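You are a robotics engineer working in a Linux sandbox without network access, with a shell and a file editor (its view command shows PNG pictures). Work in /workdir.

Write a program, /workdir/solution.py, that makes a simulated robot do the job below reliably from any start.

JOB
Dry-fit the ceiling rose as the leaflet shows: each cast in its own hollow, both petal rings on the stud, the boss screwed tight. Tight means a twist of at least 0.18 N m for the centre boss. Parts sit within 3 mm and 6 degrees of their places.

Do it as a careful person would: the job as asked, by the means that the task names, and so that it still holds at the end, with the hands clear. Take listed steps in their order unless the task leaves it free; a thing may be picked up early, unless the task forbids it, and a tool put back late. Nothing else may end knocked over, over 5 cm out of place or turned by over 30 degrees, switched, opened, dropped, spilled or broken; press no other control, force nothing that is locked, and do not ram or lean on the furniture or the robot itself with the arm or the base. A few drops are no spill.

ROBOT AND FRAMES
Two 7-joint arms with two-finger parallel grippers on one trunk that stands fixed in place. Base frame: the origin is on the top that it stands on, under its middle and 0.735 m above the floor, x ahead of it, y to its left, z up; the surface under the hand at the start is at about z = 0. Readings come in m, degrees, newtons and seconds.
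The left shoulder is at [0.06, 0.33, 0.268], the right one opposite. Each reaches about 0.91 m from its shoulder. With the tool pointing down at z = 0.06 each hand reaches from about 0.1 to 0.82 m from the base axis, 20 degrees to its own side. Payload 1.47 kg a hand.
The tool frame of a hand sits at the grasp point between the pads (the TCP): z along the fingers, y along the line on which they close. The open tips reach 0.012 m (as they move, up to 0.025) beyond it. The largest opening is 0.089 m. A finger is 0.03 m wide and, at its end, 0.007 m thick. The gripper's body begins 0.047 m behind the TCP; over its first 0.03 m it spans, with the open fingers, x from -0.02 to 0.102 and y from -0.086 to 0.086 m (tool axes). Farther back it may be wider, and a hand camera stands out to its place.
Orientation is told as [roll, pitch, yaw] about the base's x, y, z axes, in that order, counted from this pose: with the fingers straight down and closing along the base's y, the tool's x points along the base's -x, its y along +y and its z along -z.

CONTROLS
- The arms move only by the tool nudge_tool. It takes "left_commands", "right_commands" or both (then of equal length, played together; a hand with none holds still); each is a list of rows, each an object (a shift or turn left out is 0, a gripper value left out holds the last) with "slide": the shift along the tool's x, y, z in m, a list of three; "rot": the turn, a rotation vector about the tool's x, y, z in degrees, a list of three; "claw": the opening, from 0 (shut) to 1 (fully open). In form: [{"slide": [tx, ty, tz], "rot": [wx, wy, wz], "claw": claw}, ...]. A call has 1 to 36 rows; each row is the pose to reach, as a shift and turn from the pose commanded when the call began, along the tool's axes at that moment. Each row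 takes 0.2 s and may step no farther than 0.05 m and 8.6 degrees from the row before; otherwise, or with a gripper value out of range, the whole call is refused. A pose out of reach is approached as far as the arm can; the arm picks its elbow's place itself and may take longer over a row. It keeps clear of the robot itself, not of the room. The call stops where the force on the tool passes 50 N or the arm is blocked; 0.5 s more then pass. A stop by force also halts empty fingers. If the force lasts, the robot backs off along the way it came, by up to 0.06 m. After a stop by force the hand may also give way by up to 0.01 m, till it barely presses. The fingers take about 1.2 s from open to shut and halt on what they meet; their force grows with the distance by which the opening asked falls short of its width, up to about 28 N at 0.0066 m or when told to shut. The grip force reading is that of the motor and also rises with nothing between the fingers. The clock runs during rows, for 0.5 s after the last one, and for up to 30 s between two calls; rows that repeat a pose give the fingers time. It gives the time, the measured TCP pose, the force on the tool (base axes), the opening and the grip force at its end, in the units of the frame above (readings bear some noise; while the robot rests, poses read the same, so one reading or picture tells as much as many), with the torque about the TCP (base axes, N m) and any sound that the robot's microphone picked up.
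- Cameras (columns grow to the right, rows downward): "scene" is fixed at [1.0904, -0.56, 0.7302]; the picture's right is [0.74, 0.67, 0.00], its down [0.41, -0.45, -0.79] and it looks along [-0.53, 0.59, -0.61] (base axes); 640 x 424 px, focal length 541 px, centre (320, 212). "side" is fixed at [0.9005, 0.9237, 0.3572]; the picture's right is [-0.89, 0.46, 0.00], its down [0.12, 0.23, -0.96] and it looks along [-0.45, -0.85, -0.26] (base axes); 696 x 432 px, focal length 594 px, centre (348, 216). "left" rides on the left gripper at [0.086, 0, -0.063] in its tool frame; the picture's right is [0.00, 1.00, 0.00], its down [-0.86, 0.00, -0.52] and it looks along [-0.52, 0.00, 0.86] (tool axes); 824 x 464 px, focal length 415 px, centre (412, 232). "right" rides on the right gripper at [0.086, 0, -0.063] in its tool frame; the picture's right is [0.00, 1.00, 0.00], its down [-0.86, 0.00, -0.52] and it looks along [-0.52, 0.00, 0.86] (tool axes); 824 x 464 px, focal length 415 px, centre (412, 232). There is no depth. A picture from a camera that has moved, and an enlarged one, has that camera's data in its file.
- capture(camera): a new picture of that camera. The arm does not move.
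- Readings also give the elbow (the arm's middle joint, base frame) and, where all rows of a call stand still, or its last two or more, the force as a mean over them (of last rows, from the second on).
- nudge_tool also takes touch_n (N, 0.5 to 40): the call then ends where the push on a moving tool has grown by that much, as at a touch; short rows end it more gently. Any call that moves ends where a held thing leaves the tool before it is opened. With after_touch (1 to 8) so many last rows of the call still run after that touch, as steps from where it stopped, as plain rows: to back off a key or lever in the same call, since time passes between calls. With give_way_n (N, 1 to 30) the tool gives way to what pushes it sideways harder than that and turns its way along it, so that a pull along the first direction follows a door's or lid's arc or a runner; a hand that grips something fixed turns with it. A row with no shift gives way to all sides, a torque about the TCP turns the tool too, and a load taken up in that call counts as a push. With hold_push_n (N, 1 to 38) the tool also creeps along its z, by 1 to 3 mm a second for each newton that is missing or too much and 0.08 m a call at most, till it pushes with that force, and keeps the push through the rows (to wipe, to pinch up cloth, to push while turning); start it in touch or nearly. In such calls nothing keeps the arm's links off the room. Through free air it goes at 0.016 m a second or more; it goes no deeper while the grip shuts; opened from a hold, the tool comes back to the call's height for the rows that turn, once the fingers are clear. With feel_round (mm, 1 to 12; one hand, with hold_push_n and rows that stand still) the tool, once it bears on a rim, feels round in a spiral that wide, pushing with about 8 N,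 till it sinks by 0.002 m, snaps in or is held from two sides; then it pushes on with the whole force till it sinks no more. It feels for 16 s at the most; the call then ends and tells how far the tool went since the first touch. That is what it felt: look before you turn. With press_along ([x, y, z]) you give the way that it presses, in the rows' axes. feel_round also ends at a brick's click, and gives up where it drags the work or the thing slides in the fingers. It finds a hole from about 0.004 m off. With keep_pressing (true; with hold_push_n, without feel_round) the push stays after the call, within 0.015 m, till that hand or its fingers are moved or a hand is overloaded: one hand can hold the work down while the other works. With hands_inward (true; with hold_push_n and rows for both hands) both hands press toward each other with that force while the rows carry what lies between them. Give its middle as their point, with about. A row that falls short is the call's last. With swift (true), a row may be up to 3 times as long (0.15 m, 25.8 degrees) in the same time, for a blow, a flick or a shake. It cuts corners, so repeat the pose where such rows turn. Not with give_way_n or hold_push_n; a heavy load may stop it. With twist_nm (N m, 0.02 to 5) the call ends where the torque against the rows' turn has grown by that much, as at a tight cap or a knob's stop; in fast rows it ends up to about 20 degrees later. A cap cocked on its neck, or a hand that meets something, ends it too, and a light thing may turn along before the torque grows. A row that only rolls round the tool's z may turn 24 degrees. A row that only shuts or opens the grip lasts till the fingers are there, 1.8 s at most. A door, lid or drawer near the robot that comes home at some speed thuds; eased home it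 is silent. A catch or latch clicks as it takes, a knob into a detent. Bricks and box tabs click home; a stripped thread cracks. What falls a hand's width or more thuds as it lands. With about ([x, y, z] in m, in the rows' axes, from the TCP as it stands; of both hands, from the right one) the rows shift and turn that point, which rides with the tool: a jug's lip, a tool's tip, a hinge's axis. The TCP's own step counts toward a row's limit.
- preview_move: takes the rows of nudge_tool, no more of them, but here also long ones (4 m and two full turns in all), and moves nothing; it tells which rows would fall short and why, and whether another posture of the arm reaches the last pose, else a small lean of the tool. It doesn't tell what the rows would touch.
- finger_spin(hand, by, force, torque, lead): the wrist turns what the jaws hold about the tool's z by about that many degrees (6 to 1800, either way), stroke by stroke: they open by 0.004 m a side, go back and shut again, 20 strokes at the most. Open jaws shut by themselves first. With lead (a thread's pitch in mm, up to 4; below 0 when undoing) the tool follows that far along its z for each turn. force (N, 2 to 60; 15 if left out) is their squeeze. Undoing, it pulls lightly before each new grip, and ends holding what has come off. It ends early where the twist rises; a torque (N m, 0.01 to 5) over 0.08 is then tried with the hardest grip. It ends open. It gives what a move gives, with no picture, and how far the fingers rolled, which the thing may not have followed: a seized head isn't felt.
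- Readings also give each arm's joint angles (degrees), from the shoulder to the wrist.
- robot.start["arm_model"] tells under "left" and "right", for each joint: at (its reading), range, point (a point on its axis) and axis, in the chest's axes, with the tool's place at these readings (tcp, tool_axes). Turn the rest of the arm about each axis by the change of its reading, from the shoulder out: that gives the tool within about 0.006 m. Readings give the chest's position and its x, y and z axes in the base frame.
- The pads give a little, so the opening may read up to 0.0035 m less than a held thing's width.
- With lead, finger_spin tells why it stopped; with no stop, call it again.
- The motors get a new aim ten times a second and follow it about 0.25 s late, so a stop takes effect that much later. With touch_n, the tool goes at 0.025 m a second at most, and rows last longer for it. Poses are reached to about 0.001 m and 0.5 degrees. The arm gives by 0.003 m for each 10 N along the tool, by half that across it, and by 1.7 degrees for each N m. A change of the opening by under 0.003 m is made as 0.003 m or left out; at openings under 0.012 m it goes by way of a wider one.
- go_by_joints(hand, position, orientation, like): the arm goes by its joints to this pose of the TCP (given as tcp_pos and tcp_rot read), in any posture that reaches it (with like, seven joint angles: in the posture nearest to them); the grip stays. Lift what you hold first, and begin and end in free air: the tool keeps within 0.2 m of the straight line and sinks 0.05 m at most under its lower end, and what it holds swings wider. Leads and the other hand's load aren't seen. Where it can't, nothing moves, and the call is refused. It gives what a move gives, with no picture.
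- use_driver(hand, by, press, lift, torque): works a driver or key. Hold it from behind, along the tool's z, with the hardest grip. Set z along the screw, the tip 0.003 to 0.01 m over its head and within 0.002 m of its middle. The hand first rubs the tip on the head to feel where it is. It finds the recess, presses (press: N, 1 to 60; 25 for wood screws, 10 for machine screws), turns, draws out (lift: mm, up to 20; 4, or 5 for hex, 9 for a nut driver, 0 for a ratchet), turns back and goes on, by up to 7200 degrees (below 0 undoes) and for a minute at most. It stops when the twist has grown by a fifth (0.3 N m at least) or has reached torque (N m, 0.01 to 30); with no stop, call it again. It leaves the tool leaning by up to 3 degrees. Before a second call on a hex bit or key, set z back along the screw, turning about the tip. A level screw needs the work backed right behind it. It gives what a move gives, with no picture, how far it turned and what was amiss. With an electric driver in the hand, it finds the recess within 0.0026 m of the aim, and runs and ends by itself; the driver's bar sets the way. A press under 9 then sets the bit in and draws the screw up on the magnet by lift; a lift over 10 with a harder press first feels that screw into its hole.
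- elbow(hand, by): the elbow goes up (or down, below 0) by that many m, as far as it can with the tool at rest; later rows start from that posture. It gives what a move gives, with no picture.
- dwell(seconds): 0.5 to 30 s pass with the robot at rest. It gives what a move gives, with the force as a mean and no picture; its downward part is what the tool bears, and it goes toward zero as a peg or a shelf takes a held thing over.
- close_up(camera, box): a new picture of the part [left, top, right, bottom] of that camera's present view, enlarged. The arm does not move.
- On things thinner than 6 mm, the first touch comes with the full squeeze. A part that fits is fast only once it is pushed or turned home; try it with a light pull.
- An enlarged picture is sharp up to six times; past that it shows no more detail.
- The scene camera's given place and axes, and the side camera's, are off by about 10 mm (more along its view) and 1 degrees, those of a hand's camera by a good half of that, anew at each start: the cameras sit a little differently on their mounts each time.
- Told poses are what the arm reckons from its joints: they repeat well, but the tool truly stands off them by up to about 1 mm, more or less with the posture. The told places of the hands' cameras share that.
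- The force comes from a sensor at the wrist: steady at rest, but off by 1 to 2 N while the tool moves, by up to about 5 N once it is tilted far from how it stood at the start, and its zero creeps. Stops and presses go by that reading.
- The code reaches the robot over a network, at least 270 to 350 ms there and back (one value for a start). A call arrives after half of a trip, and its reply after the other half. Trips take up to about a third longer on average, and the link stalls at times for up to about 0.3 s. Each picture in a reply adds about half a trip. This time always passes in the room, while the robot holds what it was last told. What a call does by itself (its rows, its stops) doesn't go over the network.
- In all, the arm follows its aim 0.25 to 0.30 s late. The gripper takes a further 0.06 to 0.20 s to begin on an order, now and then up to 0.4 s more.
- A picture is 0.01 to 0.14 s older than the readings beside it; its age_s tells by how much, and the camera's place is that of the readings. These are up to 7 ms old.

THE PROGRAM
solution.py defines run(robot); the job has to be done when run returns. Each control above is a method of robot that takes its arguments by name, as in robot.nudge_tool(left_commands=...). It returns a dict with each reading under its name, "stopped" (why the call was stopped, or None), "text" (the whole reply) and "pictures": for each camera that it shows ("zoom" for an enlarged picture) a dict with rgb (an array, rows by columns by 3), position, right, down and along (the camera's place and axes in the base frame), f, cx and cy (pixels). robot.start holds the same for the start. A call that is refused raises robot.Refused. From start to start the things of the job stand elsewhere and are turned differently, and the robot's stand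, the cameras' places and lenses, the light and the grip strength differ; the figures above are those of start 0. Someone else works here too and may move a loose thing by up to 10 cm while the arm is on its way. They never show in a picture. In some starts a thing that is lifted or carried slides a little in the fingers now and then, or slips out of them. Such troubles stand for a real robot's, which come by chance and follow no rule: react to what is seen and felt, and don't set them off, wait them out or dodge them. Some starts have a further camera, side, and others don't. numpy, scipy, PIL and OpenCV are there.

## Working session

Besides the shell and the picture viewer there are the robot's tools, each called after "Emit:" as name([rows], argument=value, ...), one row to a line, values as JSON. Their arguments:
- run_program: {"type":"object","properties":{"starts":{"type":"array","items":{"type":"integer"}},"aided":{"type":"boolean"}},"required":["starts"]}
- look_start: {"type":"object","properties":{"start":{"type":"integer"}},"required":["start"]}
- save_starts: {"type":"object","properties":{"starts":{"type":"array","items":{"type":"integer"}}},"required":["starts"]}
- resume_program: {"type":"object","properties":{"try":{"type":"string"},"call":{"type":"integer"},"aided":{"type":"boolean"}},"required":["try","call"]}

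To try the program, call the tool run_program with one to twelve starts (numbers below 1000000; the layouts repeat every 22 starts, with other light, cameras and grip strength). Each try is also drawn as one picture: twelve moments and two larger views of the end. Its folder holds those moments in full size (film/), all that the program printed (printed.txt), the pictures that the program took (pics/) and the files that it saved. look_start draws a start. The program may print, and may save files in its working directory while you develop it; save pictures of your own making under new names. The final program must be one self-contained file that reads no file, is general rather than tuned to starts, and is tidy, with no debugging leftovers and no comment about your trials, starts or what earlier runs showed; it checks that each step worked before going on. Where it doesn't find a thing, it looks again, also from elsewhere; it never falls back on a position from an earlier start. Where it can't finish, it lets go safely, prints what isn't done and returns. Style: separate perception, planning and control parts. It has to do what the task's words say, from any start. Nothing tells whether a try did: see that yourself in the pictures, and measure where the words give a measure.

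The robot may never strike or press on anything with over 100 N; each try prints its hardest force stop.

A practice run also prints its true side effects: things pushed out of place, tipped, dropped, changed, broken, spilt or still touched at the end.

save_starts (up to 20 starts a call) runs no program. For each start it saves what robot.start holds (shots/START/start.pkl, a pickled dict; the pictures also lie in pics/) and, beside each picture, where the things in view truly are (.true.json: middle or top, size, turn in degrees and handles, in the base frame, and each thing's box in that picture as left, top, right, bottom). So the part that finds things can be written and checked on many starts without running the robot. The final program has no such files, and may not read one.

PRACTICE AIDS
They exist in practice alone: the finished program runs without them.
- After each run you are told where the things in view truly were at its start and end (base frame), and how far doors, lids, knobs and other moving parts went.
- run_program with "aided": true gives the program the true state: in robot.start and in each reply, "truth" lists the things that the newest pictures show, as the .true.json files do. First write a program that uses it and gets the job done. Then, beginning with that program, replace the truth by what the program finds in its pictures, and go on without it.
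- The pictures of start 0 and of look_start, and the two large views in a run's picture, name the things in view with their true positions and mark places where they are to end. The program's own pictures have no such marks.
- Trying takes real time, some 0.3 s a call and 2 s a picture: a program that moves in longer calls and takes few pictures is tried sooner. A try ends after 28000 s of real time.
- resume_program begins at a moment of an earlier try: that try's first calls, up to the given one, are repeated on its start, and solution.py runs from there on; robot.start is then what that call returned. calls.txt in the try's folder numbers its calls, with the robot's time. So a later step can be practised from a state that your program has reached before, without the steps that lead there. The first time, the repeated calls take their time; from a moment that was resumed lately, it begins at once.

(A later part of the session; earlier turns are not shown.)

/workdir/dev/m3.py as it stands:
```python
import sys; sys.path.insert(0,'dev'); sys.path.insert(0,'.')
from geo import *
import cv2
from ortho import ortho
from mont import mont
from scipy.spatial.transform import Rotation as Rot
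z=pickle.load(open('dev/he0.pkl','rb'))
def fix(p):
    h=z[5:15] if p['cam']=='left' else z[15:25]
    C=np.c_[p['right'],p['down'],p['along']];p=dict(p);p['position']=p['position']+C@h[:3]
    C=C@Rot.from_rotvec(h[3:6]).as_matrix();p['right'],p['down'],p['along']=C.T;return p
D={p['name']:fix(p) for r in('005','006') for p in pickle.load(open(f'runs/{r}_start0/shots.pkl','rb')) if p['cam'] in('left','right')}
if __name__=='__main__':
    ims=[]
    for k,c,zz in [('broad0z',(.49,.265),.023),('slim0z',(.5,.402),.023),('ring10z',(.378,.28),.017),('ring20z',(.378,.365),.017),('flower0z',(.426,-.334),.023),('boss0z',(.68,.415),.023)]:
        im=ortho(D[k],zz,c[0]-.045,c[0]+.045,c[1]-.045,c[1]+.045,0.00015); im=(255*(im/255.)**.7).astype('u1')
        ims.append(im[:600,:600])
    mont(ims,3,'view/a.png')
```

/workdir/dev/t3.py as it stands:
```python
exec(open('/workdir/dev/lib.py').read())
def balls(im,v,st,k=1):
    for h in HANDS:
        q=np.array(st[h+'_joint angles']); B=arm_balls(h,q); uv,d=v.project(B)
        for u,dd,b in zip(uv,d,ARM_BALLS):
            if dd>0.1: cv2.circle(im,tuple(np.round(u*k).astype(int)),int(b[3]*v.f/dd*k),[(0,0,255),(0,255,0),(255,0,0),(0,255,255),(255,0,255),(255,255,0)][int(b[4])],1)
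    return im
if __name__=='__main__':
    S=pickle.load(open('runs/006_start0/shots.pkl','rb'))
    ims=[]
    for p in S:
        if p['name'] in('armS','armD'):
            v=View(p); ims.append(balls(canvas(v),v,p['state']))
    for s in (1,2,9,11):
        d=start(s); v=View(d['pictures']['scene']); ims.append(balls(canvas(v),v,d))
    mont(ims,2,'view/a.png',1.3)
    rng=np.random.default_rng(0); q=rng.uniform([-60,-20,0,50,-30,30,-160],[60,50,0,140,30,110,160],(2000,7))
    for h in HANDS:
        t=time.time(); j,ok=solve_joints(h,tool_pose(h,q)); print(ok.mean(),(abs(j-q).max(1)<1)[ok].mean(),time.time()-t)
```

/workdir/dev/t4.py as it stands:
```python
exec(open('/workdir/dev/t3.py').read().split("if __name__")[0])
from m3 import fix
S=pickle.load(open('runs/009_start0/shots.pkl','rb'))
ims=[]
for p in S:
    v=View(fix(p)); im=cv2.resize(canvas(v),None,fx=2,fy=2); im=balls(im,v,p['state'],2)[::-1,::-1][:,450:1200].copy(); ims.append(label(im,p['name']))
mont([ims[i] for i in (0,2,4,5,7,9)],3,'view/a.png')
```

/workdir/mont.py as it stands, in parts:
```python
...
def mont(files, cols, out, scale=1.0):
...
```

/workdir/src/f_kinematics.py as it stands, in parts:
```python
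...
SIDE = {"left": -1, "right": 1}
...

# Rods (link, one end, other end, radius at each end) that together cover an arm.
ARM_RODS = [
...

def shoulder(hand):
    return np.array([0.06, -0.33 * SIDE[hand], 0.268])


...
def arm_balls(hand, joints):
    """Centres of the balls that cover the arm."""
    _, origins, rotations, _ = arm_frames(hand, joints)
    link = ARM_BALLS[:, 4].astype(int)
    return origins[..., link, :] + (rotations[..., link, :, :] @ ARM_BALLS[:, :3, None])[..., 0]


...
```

View /workdir/view/a.png

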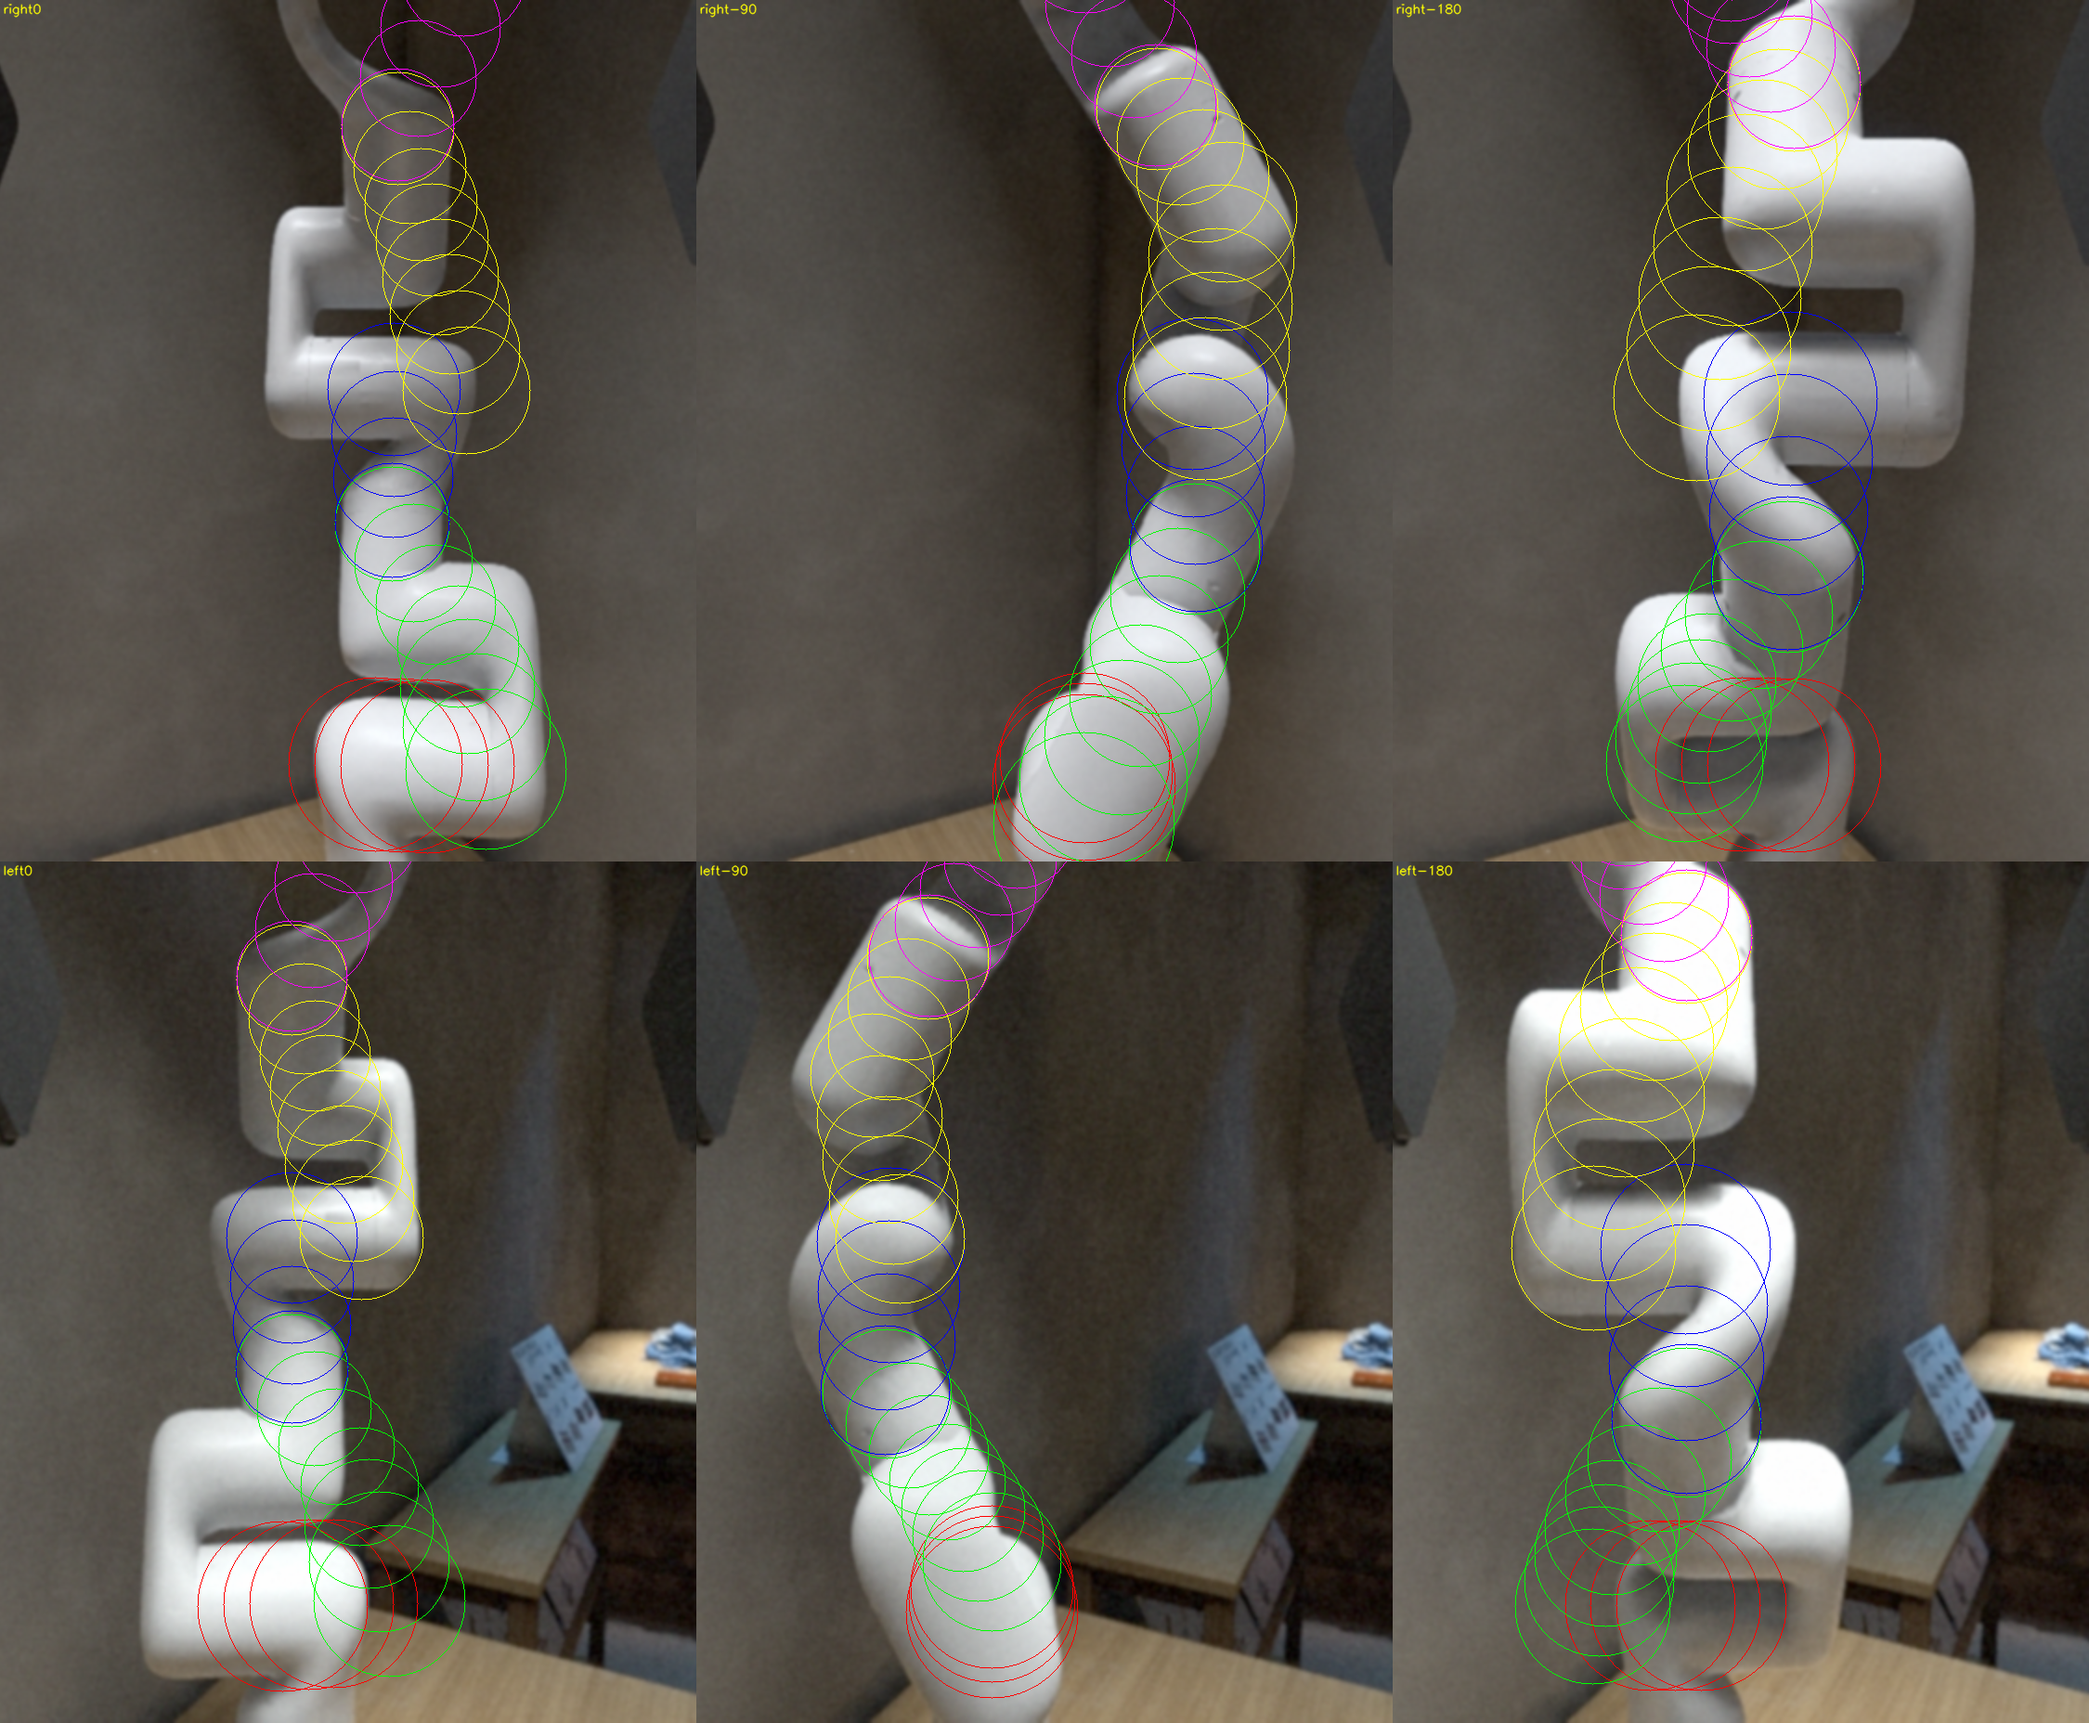

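```bash
cd /workdir && python3 - <<'EOF'
s=open('/workdir/src/f_kinematics.py').read()
a=s.index("# Rods (link"); b=s.index("def shoulder")
s=s[:a]+'''# Rods (link, one end, the other end, radius) that cover the right arm; the left mirrors it.
ARM_RODS = [
    (0, (0, -0.004, 0), (0, 0.03, 0), 0.058),
    (1, (0.018, 0.08, -0.015), (0.012, 0.08, 0.118), 0.045),
    (1, (-0.018, 0.08, -0.015), (-0.012, 0.08, 0.118), 0.045),
    (1, (0, 0.035, 0.11), (0, 0, 0.11), 0.052),
    (1, (0, 0, 0.15), (0, 0, 0.19), 0.050),
    (2, (0, 0.01, -0.07), (0.015, 0.025, -0.02), 0.048),
    (2, (0.0525, 0.022, 0), (0.0525, -0.02, 0), 0.050),
    (3, (0, -0.066, 0), (-0.0775, -0.066, 0.09), 0.048),
    (3, (-0.0775, 0, 0.09), (-0.0775, 0, 0.20), 0.048),
    (4, (0, -0.03, -0.11), (0, -0.06, -0.07), 0.042),
    (4, (0, -0.06, -0.04), (0, -0.06, 0), 0.046),
    (5, (0, 0, 0), (-0.076, 0, 0), 0.050),
    (5, (-0.076, 0, 0.04), (-0.076, 0, 0.10), 0.048),
]


def rod_points(start, end, spacing=0.04):
    return np.linspace(start, end, 2 + int(np.linalg.norm(np.subtract(end, start)) / spacing))


ARM_BALLS = np.array([(*centre, radius, link) for link, start, end, radius in ARM_RODS
                      for centre in rod_points(start, end)])


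'''+s[b:]
s=s.replace("""    link = ARM_BALLS[:, 4].astype(int)
    return origins[..., link, :] + (rotations[..., link, :, :] @ ARM_BALLS[:, :3, None])[..., 0]""","""    link, centres = ARM_BALLS[:, 4].astype(int), ARM_BALLS[:, :3] * (1, SIDE[hand], 1)
    return origins[..., link, :] + (rotations[..., link, :, :] @ centres[..., None])[..., 0]""")
open('/workdir/src/f_kinematics.py','w').write(s)
EOF
python3 dev/t3.py; cp view/a.png view/b.png; sed -i "s/3,'view\/a.png')/3,'view\/a.png',0.6)/" dev/t4.py; python3 dev/t4.py; python3 -c "
import cv2;from mont import mont
b=cv2.imread('view/b.png')[:1120]; a=cv2.imread('view/a.png'); mont([a,cv2.resize(b,None,fx=.75,fy=.75)],1,'view/a.png')"
```

```text
1.0 1.0 0.030422687530517578
1.0 1.0 0.028925180435180664
```

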